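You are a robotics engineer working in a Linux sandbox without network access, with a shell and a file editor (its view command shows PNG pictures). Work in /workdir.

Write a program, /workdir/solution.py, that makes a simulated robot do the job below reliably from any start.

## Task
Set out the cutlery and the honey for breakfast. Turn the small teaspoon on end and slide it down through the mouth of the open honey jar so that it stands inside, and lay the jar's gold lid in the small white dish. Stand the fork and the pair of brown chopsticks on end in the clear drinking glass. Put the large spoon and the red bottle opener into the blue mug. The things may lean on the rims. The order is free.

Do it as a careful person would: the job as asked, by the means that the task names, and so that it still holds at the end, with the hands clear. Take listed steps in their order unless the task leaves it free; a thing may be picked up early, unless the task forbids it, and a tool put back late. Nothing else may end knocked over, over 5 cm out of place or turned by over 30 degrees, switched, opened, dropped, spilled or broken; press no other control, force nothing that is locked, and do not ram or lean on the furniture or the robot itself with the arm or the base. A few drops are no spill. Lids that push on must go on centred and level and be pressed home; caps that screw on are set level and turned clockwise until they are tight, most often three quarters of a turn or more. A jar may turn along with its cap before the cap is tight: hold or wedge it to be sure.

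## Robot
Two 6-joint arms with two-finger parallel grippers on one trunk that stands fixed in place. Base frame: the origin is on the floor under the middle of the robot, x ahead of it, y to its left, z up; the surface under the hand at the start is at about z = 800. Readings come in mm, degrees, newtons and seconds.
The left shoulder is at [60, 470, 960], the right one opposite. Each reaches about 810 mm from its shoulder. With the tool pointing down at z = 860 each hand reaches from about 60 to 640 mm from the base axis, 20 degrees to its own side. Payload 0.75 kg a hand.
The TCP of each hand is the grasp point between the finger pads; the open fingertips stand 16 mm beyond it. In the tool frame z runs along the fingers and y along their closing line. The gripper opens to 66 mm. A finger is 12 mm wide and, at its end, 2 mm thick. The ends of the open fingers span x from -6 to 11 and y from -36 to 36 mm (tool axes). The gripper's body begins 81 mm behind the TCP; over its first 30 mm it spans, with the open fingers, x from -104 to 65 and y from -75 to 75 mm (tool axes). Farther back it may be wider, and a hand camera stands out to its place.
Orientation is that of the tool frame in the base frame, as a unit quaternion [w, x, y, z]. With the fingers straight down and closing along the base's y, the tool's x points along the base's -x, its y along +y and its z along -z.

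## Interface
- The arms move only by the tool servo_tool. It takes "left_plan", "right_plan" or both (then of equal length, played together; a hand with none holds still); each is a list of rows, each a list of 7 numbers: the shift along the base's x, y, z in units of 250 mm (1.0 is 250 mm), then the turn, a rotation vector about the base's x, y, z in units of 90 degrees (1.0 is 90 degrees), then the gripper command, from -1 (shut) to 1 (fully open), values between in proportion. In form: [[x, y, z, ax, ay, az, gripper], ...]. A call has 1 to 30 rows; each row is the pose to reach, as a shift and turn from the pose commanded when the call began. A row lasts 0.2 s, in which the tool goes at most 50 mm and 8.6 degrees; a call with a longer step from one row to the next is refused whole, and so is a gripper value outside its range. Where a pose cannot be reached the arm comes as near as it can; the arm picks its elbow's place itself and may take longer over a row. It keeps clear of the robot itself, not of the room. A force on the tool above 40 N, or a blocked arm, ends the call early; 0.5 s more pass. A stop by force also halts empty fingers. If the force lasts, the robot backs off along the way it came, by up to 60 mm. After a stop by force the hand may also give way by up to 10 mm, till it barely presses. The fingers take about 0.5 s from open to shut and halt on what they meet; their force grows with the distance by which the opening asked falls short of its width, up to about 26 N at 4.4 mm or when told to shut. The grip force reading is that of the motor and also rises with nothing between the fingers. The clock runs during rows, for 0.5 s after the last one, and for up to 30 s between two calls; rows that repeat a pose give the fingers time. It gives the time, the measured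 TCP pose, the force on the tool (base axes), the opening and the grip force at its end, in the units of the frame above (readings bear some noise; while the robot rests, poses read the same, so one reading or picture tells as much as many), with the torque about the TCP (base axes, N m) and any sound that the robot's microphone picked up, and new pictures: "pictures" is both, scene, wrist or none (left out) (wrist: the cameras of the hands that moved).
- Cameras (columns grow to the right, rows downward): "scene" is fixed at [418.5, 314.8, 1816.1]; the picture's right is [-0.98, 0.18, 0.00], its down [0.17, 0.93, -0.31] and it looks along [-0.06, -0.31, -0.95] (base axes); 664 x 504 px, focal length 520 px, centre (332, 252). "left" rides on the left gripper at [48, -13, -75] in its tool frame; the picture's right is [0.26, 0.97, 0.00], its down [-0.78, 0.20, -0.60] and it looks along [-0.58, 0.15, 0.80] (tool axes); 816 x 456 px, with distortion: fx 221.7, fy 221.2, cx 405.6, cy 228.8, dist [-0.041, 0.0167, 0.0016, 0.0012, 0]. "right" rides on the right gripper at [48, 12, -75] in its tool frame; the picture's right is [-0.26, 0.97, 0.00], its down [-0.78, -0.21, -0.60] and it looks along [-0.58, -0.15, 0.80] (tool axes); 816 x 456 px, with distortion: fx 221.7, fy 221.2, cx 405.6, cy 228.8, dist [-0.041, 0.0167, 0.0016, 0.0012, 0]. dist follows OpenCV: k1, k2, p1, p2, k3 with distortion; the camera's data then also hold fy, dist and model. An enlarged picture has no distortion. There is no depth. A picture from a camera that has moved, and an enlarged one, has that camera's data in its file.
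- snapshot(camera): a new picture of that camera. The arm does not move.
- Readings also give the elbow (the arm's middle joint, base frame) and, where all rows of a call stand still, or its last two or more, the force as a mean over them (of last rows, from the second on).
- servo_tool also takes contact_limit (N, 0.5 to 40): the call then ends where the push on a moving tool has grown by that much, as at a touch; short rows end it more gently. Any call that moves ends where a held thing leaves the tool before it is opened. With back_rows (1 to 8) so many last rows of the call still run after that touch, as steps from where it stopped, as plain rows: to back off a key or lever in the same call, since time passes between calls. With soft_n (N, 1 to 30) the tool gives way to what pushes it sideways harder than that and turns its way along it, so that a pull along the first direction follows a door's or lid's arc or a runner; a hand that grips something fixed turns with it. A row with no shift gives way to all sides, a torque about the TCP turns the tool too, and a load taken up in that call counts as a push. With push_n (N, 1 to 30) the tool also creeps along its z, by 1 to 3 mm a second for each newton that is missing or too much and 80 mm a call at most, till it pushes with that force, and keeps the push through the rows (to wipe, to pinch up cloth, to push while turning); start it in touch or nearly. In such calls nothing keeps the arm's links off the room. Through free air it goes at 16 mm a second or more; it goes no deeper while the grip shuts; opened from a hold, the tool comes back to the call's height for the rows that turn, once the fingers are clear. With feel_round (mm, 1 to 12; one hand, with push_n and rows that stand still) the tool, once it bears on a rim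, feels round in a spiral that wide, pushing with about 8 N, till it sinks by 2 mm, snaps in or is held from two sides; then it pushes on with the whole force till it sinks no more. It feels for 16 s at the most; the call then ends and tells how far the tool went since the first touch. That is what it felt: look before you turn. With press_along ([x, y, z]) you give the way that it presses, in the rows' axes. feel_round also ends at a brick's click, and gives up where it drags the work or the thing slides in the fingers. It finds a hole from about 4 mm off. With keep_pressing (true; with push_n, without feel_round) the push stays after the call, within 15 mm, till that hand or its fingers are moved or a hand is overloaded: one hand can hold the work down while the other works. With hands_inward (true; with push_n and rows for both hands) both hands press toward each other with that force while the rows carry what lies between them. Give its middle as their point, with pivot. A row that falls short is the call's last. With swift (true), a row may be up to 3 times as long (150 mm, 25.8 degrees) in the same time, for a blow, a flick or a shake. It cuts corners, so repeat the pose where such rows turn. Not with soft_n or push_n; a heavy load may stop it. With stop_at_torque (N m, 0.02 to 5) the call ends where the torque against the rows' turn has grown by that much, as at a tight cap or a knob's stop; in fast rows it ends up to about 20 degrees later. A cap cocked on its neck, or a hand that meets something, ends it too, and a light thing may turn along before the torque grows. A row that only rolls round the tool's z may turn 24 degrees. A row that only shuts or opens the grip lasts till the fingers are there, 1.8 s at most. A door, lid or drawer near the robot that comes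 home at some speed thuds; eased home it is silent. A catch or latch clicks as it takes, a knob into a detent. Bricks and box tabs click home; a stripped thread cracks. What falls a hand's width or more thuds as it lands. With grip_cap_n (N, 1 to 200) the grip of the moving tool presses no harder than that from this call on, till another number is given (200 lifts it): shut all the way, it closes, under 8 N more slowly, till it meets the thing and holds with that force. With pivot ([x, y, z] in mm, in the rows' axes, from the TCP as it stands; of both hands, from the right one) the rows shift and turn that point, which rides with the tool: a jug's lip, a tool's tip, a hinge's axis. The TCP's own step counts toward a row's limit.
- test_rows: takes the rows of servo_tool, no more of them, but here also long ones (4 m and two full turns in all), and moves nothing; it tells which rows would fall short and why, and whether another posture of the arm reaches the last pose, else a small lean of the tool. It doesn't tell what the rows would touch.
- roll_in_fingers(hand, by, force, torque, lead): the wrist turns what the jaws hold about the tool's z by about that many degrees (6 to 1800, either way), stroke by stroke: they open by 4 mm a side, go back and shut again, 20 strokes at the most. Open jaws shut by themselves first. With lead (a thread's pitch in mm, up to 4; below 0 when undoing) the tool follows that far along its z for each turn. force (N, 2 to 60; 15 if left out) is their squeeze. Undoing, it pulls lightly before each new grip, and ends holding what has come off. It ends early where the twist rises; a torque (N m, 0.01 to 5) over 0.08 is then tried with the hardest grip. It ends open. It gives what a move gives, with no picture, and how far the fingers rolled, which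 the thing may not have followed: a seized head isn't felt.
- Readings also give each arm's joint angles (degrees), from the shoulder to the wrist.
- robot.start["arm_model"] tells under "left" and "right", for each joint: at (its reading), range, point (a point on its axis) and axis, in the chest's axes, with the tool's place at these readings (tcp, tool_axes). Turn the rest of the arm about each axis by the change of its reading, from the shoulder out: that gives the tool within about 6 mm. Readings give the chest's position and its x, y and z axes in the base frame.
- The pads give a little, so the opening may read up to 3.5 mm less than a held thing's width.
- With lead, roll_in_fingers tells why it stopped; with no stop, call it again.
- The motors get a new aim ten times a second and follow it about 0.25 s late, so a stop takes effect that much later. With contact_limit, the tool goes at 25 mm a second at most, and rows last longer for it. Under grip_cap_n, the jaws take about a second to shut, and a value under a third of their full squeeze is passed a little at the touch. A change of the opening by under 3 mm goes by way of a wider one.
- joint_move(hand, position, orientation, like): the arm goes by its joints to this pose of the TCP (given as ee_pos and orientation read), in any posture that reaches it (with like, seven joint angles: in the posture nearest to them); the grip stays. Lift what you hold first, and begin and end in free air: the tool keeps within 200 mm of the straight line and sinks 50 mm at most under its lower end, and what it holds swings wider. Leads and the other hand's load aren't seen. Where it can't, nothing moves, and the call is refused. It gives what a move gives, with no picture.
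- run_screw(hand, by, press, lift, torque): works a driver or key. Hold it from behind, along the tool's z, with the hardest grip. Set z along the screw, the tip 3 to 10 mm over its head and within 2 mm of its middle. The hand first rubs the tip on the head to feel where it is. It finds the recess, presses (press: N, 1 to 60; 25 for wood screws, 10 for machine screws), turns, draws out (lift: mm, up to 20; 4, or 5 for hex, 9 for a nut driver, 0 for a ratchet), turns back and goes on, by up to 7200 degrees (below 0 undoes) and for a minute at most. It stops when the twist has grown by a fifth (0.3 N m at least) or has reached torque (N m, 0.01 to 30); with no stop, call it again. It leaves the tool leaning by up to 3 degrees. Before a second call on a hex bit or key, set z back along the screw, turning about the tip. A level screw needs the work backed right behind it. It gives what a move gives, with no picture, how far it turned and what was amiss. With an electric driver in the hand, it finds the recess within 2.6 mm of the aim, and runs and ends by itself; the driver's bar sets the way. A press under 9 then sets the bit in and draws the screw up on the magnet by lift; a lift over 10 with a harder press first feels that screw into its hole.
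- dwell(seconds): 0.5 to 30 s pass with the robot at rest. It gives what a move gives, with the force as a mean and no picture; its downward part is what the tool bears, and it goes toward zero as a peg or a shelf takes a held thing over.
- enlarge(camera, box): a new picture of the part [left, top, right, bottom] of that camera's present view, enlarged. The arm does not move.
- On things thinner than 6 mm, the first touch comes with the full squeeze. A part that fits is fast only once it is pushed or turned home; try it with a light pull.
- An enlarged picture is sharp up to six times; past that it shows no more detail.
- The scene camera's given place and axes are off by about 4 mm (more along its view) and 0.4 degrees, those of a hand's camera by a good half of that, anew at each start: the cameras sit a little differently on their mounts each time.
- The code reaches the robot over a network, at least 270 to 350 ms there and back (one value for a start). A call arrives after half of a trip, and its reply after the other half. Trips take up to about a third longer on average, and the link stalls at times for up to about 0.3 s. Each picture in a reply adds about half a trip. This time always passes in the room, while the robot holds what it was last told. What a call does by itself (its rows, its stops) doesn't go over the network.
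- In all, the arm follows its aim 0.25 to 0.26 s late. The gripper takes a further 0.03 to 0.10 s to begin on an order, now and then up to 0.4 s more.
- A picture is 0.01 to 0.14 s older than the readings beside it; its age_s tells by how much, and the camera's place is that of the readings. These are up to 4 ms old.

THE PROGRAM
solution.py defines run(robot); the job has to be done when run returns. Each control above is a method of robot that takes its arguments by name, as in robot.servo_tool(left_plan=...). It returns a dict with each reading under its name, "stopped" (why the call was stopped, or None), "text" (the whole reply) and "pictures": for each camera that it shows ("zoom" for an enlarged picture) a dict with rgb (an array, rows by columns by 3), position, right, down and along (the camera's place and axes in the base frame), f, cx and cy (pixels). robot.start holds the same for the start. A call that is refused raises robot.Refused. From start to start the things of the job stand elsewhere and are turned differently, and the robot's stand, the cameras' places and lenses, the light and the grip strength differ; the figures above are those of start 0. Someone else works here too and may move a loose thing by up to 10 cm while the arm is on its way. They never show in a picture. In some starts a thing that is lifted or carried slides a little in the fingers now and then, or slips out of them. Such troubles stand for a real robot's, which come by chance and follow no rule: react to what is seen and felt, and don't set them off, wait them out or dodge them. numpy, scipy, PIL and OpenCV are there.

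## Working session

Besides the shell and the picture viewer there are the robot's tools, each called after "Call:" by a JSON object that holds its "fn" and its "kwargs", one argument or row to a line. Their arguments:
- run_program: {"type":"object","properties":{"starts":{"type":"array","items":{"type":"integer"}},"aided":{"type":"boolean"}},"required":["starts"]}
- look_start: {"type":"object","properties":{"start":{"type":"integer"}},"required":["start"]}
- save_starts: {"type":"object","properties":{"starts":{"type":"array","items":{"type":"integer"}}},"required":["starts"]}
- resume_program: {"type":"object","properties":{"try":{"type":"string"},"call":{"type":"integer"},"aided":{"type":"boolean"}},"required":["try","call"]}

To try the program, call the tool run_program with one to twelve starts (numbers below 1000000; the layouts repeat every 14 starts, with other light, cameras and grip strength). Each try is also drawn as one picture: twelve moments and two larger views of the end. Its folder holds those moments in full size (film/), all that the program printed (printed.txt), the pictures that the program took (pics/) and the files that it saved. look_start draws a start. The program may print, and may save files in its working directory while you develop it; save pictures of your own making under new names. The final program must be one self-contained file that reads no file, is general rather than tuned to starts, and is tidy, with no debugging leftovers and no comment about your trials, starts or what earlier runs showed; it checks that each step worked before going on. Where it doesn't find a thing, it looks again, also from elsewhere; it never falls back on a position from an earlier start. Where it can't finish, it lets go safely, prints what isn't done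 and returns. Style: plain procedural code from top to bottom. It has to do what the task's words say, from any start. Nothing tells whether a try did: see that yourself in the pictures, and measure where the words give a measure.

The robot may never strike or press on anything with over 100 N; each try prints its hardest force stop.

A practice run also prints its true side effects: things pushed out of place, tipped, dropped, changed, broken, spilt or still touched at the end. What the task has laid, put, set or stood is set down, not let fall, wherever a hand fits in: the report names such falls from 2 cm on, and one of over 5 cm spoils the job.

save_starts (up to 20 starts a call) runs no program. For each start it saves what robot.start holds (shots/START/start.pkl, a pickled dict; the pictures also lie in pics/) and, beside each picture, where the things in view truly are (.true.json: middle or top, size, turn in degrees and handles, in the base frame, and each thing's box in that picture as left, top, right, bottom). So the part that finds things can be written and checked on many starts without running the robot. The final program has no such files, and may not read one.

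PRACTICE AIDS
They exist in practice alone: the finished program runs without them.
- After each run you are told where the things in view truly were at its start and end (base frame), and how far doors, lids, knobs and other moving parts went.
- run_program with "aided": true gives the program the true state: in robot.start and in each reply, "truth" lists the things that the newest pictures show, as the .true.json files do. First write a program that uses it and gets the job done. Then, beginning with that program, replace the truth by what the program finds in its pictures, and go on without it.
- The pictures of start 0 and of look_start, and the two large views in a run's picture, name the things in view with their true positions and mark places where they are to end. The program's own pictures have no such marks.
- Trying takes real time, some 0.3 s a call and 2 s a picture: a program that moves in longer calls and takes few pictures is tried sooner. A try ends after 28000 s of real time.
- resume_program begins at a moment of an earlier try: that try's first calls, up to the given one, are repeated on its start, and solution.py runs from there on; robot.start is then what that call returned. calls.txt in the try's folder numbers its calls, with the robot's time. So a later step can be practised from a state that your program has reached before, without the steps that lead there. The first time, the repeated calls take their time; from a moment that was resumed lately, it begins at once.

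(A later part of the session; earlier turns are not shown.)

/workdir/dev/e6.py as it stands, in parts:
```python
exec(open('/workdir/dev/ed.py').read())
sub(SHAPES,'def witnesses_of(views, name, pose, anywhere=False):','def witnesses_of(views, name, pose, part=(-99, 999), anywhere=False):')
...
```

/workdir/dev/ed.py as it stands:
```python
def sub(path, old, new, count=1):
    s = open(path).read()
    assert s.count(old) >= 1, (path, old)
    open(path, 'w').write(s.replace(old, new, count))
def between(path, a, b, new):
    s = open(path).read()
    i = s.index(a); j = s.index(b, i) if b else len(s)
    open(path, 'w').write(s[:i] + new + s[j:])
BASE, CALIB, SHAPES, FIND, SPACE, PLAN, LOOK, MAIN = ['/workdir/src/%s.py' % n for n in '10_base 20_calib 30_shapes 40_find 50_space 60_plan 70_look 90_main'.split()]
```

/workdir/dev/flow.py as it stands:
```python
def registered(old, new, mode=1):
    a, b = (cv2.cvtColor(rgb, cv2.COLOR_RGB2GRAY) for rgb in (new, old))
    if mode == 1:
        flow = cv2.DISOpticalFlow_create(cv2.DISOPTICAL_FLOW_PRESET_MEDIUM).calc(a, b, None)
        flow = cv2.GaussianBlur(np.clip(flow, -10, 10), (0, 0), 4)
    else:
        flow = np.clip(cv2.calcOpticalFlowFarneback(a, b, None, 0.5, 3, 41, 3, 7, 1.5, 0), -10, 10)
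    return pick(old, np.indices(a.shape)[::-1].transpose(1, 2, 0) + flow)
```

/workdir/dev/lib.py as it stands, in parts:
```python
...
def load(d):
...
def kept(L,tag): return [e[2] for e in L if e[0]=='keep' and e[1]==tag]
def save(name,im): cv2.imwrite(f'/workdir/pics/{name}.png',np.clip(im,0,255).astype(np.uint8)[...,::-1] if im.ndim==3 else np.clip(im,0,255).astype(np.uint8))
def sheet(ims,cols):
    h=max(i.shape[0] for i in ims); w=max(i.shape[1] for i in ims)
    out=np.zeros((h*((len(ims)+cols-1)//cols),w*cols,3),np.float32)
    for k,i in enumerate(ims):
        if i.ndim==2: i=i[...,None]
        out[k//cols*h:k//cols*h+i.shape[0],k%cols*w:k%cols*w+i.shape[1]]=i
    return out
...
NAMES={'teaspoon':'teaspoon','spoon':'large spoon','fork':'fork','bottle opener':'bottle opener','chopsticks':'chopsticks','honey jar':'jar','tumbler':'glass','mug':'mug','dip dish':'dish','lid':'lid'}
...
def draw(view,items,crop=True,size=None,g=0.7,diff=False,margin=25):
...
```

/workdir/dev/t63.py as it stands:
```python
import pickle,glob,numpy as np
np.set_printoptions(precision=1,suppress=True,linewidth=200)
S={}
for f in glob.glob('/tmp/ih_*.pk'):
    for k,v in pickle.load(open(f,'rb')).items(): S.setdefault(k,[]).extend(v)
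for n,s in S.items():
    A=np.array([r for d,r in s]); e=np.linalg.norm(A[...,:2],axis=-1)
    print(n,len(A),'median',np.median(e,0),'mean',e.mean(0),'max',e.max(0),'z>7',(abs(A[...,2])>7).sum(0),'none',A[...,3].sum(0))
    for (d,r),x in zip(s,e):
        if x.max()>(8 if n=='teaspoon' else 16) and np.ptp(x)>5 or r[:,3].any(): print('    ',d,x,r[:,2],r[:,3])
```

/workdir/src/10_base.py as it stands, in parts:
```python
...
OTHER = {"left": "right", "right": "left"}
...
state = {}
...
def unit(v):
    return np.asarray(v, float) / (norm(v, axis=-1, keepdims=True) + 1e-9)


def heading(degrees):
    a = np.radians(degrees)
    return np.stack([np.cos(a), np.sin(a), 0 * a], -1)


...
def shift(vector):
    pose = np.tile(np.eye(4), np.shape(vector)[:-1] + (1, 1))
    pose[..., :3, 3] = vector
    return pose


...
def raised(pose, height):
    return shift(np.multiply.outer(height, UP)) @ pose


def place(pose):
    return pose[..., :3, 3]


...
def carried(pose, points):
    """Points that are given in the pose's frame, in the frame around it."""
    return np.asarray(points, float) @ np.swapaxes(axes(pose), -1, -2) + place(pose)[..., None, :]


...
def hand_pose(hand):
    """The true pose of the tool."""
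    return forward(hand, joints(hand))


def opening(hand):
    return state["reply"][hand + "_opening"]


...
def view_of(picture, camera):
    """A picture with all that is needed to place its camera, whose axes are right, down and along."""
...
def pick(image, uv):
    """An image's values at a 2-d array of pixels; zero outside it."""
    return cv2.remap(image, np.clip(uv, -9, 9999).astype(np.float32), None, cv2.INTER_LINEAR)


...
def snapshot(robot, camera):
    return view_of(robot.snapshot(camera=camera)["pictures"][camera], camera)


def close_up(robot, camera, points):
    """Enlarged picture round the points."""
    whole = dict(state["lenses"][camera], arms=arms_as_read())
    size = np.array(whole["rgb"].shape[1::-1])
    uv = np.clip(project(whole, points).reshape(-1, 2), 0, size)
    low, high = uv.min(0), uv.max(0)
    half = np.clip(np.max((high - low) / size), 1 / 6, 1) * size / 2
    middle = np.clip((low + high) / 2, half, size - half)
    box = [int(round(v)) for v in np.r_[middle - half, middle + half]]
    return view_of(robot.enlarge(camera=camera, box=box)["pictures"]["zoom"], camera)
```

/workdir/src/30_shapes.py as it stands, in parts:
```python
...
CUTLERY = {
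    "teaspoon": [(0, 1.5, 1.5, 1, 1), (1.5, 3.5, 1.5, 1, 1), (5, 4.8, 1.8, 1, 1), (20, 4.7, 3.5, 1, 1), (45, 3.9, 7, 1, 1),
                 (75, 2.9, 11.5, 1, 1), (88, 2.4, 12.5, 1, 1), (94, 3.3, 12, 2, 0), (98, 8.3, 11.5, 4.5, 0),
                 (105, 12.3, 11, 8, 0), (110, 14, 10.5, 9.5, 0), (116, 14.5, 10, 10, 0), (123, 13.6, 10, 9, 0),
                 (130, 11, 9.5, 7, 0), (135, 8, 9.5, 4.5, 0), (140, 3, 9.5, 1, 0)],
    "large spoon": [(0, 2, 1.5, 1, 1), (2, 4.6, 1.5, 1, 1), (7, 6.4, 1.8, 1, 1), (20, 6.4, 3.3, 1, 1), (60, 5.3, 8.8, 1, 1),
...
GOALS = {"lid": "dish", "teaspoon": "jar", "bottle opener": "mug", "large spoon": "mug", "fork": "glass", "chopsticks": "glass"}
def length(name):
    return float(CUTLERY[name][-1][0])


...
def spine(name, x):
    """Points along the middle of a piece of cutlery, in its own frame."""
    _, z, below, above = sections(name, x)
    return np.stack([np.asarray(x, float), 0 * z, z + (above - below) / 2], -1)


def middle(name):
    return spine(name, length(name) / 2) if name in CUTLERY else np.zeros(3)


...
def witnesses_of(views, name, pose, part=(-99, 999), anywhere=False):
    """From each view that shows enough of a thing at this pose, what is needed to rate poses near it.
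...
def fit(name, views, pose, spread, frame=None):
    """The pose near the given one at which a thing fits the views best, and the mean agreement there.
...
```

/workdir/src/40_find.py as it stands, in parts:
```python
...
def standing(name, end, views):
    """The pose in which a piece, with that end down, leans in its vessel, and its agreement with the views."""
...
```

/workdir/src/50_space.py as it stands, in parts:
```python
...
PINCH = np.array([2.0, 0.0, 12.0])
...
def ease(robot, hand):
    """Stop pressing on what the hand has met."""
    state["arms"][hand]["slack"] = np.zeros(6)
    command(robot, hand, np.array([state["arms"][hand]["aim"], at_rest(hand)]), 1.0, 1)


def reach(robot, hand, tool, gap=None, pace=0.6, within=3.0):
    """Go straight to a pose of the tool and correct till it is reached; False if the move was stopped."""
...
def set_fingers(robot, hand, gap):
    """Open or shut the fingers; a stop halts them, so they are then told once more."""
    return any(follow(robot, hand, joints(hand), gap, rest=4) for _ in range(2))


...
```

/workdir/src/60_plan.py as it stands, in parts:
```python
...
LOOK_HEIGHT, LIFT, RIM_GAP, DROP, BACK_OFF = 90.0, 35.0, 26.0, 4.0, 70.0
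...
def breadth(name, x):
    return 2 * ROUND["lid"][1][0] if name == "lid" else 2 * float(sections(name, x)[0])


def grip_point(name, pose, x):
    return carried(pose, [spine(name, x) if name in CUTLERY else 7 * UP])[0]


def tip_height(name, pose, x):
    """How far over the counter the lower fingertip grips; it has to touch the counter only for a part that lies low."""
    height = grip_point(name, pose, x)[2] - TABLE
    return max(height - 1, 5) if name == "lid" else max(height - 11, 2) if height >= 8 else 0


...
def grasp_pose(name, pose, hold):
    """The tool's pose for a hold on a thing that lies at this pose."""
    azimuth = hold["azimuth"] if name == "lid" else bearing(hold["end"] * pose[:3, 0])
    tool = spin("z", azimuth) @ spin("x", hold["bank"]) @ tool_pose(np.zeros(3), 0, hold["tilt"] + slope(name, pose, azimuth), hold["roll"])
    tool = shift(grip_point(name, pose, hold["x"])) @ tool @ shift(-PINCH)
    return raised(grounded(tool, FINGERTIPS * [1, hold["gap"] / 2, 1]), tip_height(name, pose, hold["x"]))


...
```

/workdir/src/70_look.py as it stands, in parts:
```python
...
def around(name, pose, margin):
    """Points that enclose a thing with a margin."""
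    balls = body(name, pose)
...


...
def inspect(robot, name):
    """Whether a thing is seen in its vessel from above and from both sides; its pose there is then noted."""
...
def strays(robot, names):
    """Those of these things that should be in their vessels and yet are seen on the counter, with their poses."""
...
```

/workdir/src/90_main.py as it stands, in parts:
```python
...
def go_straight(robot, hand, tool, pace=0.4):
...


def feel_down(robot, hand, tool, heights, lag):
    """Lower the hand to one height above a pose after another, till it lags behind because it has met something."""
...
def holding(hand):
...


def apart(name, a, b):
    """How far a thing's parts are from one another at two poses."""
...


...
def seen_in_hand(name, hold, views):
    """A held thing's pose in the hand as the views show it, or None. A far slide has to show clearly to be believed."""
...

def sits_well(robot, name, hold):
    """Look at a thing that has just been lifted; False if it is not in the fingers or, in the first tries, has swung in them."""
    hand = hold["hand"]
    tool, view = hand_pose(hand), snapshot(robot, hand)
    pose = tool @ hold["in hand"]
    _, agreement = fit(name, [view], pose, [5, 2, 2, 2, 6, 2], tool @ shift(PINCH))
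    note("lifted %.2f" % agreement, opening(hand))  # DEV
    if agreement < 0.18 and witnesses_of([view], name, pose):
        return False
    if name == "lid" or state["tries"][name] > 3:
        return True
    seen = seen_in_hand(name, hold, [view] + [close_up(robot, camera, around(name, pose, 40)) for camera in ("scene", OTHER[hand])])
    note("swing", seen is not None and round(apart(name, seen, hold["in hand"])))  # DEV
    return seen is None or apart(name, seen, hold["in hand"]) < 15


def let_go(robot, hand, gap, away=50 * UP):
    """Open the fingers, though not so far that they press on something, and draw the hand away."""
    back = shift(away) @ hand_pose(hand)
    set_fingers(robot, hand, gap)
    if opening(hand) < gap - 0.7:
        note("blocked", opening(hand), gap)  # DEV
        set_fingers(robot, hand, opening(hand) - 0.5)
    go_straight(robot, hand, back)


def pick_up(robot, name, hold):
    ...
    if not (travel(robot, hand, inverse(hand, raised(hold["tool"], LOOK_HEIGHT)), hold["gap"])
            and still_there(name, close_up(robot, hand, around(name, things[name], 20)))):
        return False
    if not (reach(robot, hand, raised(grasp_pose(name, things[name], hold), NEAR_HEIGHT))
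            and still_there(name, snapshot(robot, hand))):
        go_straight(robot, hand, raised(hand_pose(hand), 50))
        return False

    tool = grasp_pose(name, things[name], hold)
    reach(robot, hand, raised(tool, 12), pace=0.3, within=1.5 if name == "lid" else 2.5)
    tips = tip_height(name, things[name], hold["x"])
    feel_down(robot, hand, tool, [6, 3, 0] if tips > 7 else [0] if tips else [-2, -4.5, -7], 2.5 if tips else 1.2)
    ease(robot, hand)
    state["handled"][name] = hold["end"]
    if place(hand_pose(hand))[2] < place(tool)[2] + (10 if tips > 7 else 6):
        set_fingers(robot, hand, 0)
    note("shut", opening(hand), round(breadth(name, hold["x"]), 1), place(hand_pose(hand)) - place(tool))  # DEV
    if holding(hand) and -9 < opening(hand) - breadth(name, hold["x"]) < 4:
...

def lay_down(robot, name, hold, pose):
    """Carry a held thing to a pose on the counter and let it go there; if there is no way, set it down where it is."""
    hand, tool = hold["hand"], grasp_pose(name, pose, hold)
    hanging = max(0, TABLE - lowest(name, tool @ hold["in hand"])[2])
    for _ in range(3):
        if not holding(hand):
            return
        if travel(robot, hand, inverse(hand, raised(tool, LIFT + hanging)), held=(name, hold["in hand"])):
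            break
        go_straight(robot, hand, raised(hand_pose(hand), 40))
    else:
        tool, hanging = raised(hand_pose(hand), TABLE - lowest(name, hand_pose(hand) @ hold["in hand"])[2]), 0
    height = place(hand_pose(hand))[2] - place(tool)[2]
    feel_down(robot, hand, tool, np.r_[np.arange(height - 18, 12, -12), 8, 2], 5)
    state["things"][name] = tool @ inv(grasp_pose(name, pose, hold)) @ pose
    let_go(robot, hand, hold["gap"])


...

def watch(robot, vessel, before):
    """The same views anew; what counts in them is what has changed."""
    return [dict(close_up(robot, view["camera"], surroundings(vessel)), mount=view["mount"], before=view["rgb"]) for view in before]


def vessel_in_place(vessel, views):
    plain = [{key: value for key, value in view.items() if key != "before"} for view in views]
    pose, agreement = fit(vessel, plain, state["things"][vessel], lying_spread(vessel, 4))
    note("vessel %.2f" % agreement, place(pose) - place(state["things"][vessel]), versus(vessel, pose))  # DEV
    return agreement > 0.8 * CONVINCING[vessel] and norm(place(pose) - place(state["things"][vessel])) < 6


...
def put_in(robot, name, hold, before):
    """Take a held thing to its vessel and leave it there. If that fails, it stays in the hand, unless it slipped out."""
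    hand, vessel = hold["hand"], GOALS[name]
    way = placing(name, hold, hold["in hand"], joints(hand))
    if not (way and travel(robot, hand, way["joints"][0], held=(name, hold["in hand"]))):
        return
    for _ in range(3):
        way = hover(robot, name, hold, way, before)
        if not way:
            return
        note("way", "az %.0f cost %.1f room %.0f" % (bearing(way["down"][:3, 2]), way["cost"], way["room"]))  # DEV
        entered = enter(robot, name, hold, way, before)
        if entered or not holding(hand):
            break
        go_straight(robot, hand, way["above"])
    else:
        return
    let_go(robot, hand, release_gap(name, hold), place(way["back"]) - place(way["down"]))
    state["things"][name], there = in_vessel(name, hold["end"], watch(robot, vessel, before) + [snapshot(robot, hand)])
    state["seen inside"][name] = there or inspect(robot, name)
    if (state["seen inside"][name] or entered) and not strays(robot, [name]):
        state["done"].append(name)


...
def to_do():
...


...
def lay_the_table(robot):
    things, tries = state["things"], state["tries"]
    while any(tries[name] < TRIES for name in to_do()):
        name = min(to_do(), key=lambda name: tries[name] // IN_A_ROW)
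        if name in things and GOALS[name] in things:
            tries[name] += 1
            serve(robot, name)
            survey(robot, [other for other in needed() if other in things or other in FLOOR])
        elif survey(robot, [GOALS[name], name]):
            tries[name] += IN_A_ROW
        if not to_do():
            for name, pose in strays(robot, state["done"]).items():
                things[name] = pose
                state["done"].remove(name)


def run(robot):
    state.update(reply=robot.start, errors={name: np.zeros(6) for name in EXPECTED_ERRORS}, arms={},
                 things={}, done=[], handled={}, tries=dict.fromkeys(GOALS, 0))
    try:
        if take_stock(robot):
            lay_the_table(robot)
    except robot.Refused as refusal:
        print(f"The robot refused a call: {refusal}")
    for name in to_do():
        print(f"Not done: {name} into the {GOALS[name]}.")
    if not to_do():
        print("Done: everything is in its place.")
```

View /workdir/pics/ih.png

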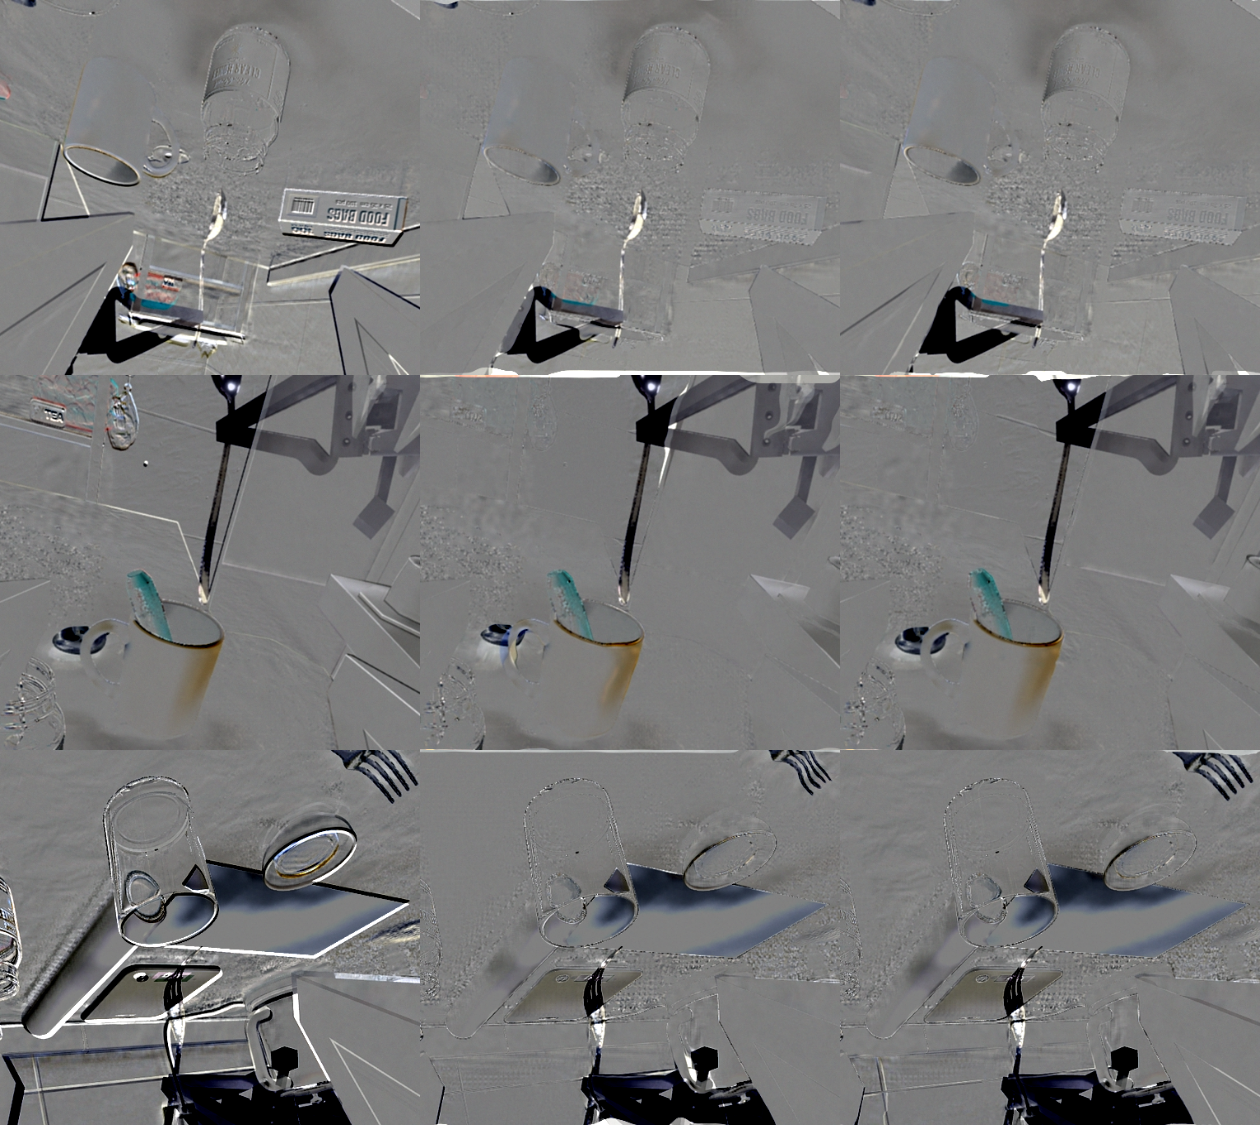

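```bash
cd /workdir && cat > dev/t88.py <<'EOF'
exec(open('/workdir/dev/lib.py').read()); exec(open('/workdir/dev/flow.py').read())
def note(*a,**k): pass
S={}; V={}; VAR=(0,1,2)
def mod(views,m): return [dict(v,before=registered(v['before'],v['rgb'],m)) if m and 'before' in v else v for v in views]
for d in sys.argv[1:]:
    L=load(d); state['errors']=kept(L,'errors')[-1]; prev=None; K=kept(L,'in hand'); KV=kept(L,'in vessel'); del L
    for name,views,tool,old,pose,things,truth in K:
        if name in('lid',) or not any('before' in v for v in views): continue
        state['things']=things; hand=views[0]['camera']; hand_pose=lambda h: tool; opening=lambda h: 0
        if prev is None or min(np.abs(p-old).max() for p in prev)>1e-3: ih={v:old for v in VAR}
        prev=inv(tool)@pose,old
        t=[t for t in truth if NAMES.get(t['name'])==name and 'centre' in t][0]; m=[t for t in truth if NAMES.get(t['name'])==GOALS[name] and ('top' in t or name in('fork','chopsticks','teaspoon'))][0]
        c=np.array(t['centre']); up=(tool@old)[2,0]>0
        if name=='chopsticks': dn=(heading(t['yaw'])*np.cos(np.radians(t['tilt']))*(-1 if up else 1)); dn[2]=0
        else: h=np.array(t['handles'][0]); dn=unit(h-c)*(1 if (h[2]<c[2]) else -1)
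        foot=(c+dn*length(name)/2)[:2]-(m.get('top') or m['centre'])[:2]
        row=[]
        for v in VAR:
            x=np.linspace(0,length(name),200); x=x[norm(carried(ih[v],spine(name,x))-PINCH,axis=1).argmin()]
            new=seen_in_hand(name,{'hand':hand,'in hand':ih[v],'x':x},mod(views,v))
            if new is not None: ih[v]=new
            p=tool@ih[v]
            row.append(np.r_[carried(p,[spine(name,0. if up else length(name))])[0,:2]-place(things[GOALS[name]])[:2]-foot,carried(p,[middle(name)])[0,2]-c[2],new is None])
        S.setdefault(name,[]).append((d,np.array(row)))
    for name,end,views,things,pose,truth in KV:
        if name=='lid' or 'before' not in views[0]: continue
        state['things']=things; t=[t for t in truth if NAMES.get(t['name'])==name and 'centre' in t][0]; row=[]
        for v in VAR:
            p,a=standing(name,end,mod(views,v)); row.append((a,norm(carried(p,[middle(name)])[0]-t['centre'])))
        V.setdefault(name,[]).append(row)
pickle.dump(S,open('/tmp/ih_%s.pk'%sys.argv[1],'wb')); pickle.dump(V,open('/tmp/iv_%s.pk'%sys.argv[1],'wb'))
EOF
rm -f /tmp/ih_*.pk /tmp/iv_*.pk; export OMP_NUM_THREADS=1; (timeout 570 python3 dev/t88.py $(ls runs | grep '^015') &  timeout 570 python3 dev/t88.py $(ls runs | grep '^016' | tail -8); wait); python3 dev/t63.py; python3 - <<'EOF'
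import pickle,glob,numpy as np
np.set_printoptions(precision=2,suppress=True,linewidth=200)
S={}
for f in glob.glob('/tmp/iv_*.pk'):
    for k,v in pickle.load(open(f,'rb')).items(): S.setdefault(k,[]).extend(v)
for k,v in S.items():
    v=np.array(v); print(k,len(v),'agree mean',v[...,0].mean(0),'min',v[...,0].min(0),'err mean',v[...,1].mean(0),'max',v[...,1].max(0))
EOF
```

```text
teaspoon 33 median [3.8 3.5 3.4] mean [9.3 4.4 4.4] max [104.3  21.3  20.8] z>7 [2 1 0] none [0. 0. 0.]
     015_start50 [72.9  4.5  5.3] [-15.1   1.1   0.4] [0. 0. 0.]
     015_start50 [104.3   4.7   4.5] [ 7.1 -0.8  2.5] [0. 0. 0.]
bottle opener 33 median [7.7 8.3 8.4] mean [8.1 8.  8.6] max [14.5 14.2 12.4] z>7 [2 1 2] none [0. 0. 0.]
large spoon 33 median [9.7 9.7 9.1] mean [8.9 9.1 9.2] max [15.4 14.2 14.8] z>7 [0 1 1] none [0. 0. 0.]
fork 36 median [4.  3.5 3.9] mean [8.6 3.4 3.7] max [76.6  6.7  6.7] z>7 [8 0 0] none [2. 0. 0.]
     016_start59 [18.4  3.3  2.9] [15.3 -0.3  1. ] [0. 0. 0.]
     016_start59 [17.7  4.2  4. ] [13.  -2.6 -2.5] [1. 0. 0.]
     016_start61 [8.6 3.6 3.9] [21.   1.5  0.6] [1. 0. 0.]
     016_start61 [76.6  2.9  1.8] [28.3  1.   1.3] [0. 0. 0.]
     016_start61 [72.8  2.4  3.2] [30.9  2.2  2.1] [0. 0. 0.]
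chopsticks 32 median [2.  2.2 2.2] mean [2.8 2.6 2.9] max [8.7 8.8 9.4] z>7 [0 0 0] none [0. 0. 0.]
teaspoon 16 agree mean [0.18 0.2  0.2 ] min [0.12 0.15 0.15] err mean [7.11 6.51 6.57] max [13.41 10.69 10.6 ]
bottle opener 16 agree mean [0.29 0.3  0.3 ] min [0.2  0.23 0.21] err mean [5.95 6.3  6.33] max [13.9  15.31 14.34]
large spoon 16 agree mean [0.19 0.19 0.19] min [0.11 0.09 0.12] err mean [14.02 14.88 16.26] max [34.67 36.51 38.1 ]
fork 16 agree mean [0.21 0.22 0.23] min [0.15 0.17 0.17] err mean [5.08 4.91 5.02] max [10.04 10.76 10.42]
chopsticks 16 agree mean [0.2  0.21 0.21] min [0.11 0.15 0.16] err mean [6.93 6.18 6.13] max [13.42 10.98 14.24]
```

```bash
cd /workdir && cat > /tmp/e.py <<'EOF'
exec(open('/workdir/dev/ed.py').read())
sub(BASE, '''def close_up(robot, camera, points):''', '''def enlarged(robot, camera, box):
    return dict(view_of(robot.enlarge(camera=camera, box=box)["pictures"]["zoom"], camera), box=box)


def close_up(robot, camera, points):''')
sub(BASE, '''    box = [int(round(v)) for v in np.r_[middle - half, middle + half]]
    return view_of(robot.enlarge(camera=camera, box=box)["pictures"]["zoom"], camera)''', '''    return enlarged(robot, camera, [int(round(v)) for v in np.r_[middle - half, middle + half]])


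def watch(robot, before):
    """The same close-ups anew; what counts in them is what has changed. A resting arm creeps, so the old ones are bent to fit."""
    views = []
    for old in before:
        view = enlarged(robot, old["camera"], old["box"])
        now, then = (cv2.cvtColor(rgb, cv2.COLOR_RGB2GRAY) for rgb in (view["rgb"], old["rgb"]))
        flow = np.clip(cv2.calcOpticalFlowFarneback(now, then, None, 0.5, 3, 41, 3, 7, 1.5, 0), -10, 10)
        views.append(dict(view, mount=old["mount"], before=pick(old["rgb"], np.dstack(np.indices(now.shape)[::-1]) + flow)))
    return views''')
between(MAIN, 'def watch(robot, vessel, before):', 'def vessel_in_place', '')
s=open(MAIN).read().replace('watch(robot, vessel, before)','watch(robot, before)'); open(MAIN,'w').write(s)
between(MAIN, 'def sits_well(', 'def let_go(', '''def sits_well(robot, name, hold, before):
    """Look at a thing that has just been lifted; False if it is not in the fingers or, in the views before, has swung."""
    hand = hold["hand"]
    tool, view = hand_pose(hand), snapshot(robot, hand)
    _, agreement = fit(name, [view], tool @ hold["in hand"], [5, 2, 2, 2, 6, 2], tool @ shift(PINCH))
    note("lifted %.2f" % agreement, opening(hand))  # DEV
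    if agreement < 0.18 and witnesses_of([view], name, tool @ hold["in hand"]):
        return False
    seen = seen_in_hand(name, hold, [view] + watch(robot, before)) if before else None
    note("swing", seen is not None and round(apart(name, seen, hold["in hand"])))  # DEV
    return seen is None or apart(name, seen, hold["in hand"]) < 15


''')
between(MAIN, '    tool = grasp_pose(name, things[name], hold)\n    reach(', 'def lay_down(', '''    # In the first tries, a piece that has rolled or swung in the fingers is set down again.
    fussy = name in CUTLERY and state["tries"][name] <= 3
    before = [close_up(robot, camera, around(name, raised(things[name], LIFT), 40)) for camera in ("scene", OTHER[hand]) if fussy]
    tool = grasp_pose(name, things[name], hold)
    reach(robot, hand, raised(tool, 12), pace=0.3, within=1.5 if name == "lid" else 2.5)
    tips = tip_height(name, things[name], hold["x"])
    feel_down(robot, hand, tool, [6, 3, 0] if tips > 7 else [0] if tips else [-2, -4.5, -7], 2.5 if tips else 1.2)
    ease(robot, hand)
    state["handled"][name] = hold["end"]
    if place(hand_pose(hand))[2] < place(tool)[2] + (10 if tips > 7 else 6):
        set_fingers(robot, hand, 0)
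    note("shut", opening(hand), round(breadth(name, hold["x"]), 1), place(hand_pose(hand)) - place(tool))  # DEV
    if holding(hand) and (-5 if fussy else -9) < opening(hand) - breadth(name, hold["x"]) < 4:
        in_hand = inv(hand_pose(hand)) @ things[name]
        hold["in hand"] = shift([0, -grip_point(name, in_hand, hold["x"])[1], 0]) @ in_hand
        if go_straight(robot, hand, raised(tool, LIFT)) and holding(hand):
            if sits_well(robot, name, hold, before):
                return True
            feel_down(robot, hand, tool, [10, 2], 8)
    let_go(robot, hand, hold["gap"])
    return False


''')
sub(MAIN, '''things={}, done=[], handled={}, tries=dict.fromkeys(GOALS, 0))''', '''things={}, done=[], unseen=[], handled={}, tries=dict.fromkeys(GOALS, 0))''')
sub(MAIN, '''    state["seen inside"][name] = there or inspect(robot, name)
    if (state["seen inside"][name] or entered) and not strays(robot, [name]):
        state["done"].append(name)
''', '''    there = there or inspect(robot, name)
    if (there or entered) and not strays(robot, [name]):
        state["done"].append(name)
        state["unseen"] += [name] * (not there)
''')
sub(MAIN, '''    if not to_do():
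        print("Done: everything is in its place.")''', '''    for name in state["unseen"]:
        print(f"Not confirmed: the {name} was let go in the {GOALS[name]}, but cannot be made out there.")
    if not to_do() + state["unseen"]:
        print("Done: everything is in its place.")''')
EOF
python3 /tmp/e.py; cat > dev/t89.py <<'EOF'
exec(open('/workdir/dev/lib.py').read()); exec(open('/workdir/dev/flow.py').read())
ims=[]
for d in sys.argv[2:]:
    L=load(d); state['errors']=kept(L,'errors')[-1]; KV=kept(L,'in vessel'); del L
    for name,end,views,things,pose,truth in KV:
        if name!=sys.argv[1] or 'before' not in views[0]: continue
        views=[dict(v,before=registered(v['before'],v['rgb'],2)) if 'before' in v else v for v in views]
        state['things']=things; t=[t for t in truth if NAMES.get(t['name'])==name and 'centre' in t][0]
        p,a=standing(name,end,views); print(d,'%.2f'%a,carried(p,[middle(name)])[0]-t['centre'],t['tilt'])
        ims+=[draw(v,[(name,p,(0,255,0))],size=(400,280),margin=70,diff='before' in v) for v in views]
save('ih',sheet(ims,3))
EOF
OMP_NUM_THREADS=1 python3 dev/t89.py 'large spoon' 016_start63 016_start54 016_start57 016_start60
```

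```text
016_start63 0.13 [-28.1  14.5   6.1] 62
016_start54 0.10 [23.1  9.3  2.6] 60
016_start57 0.20 [-6.9  7.   4.1] 47
016_start60 0.24 [ 0.2 29.  25.9] 47
```

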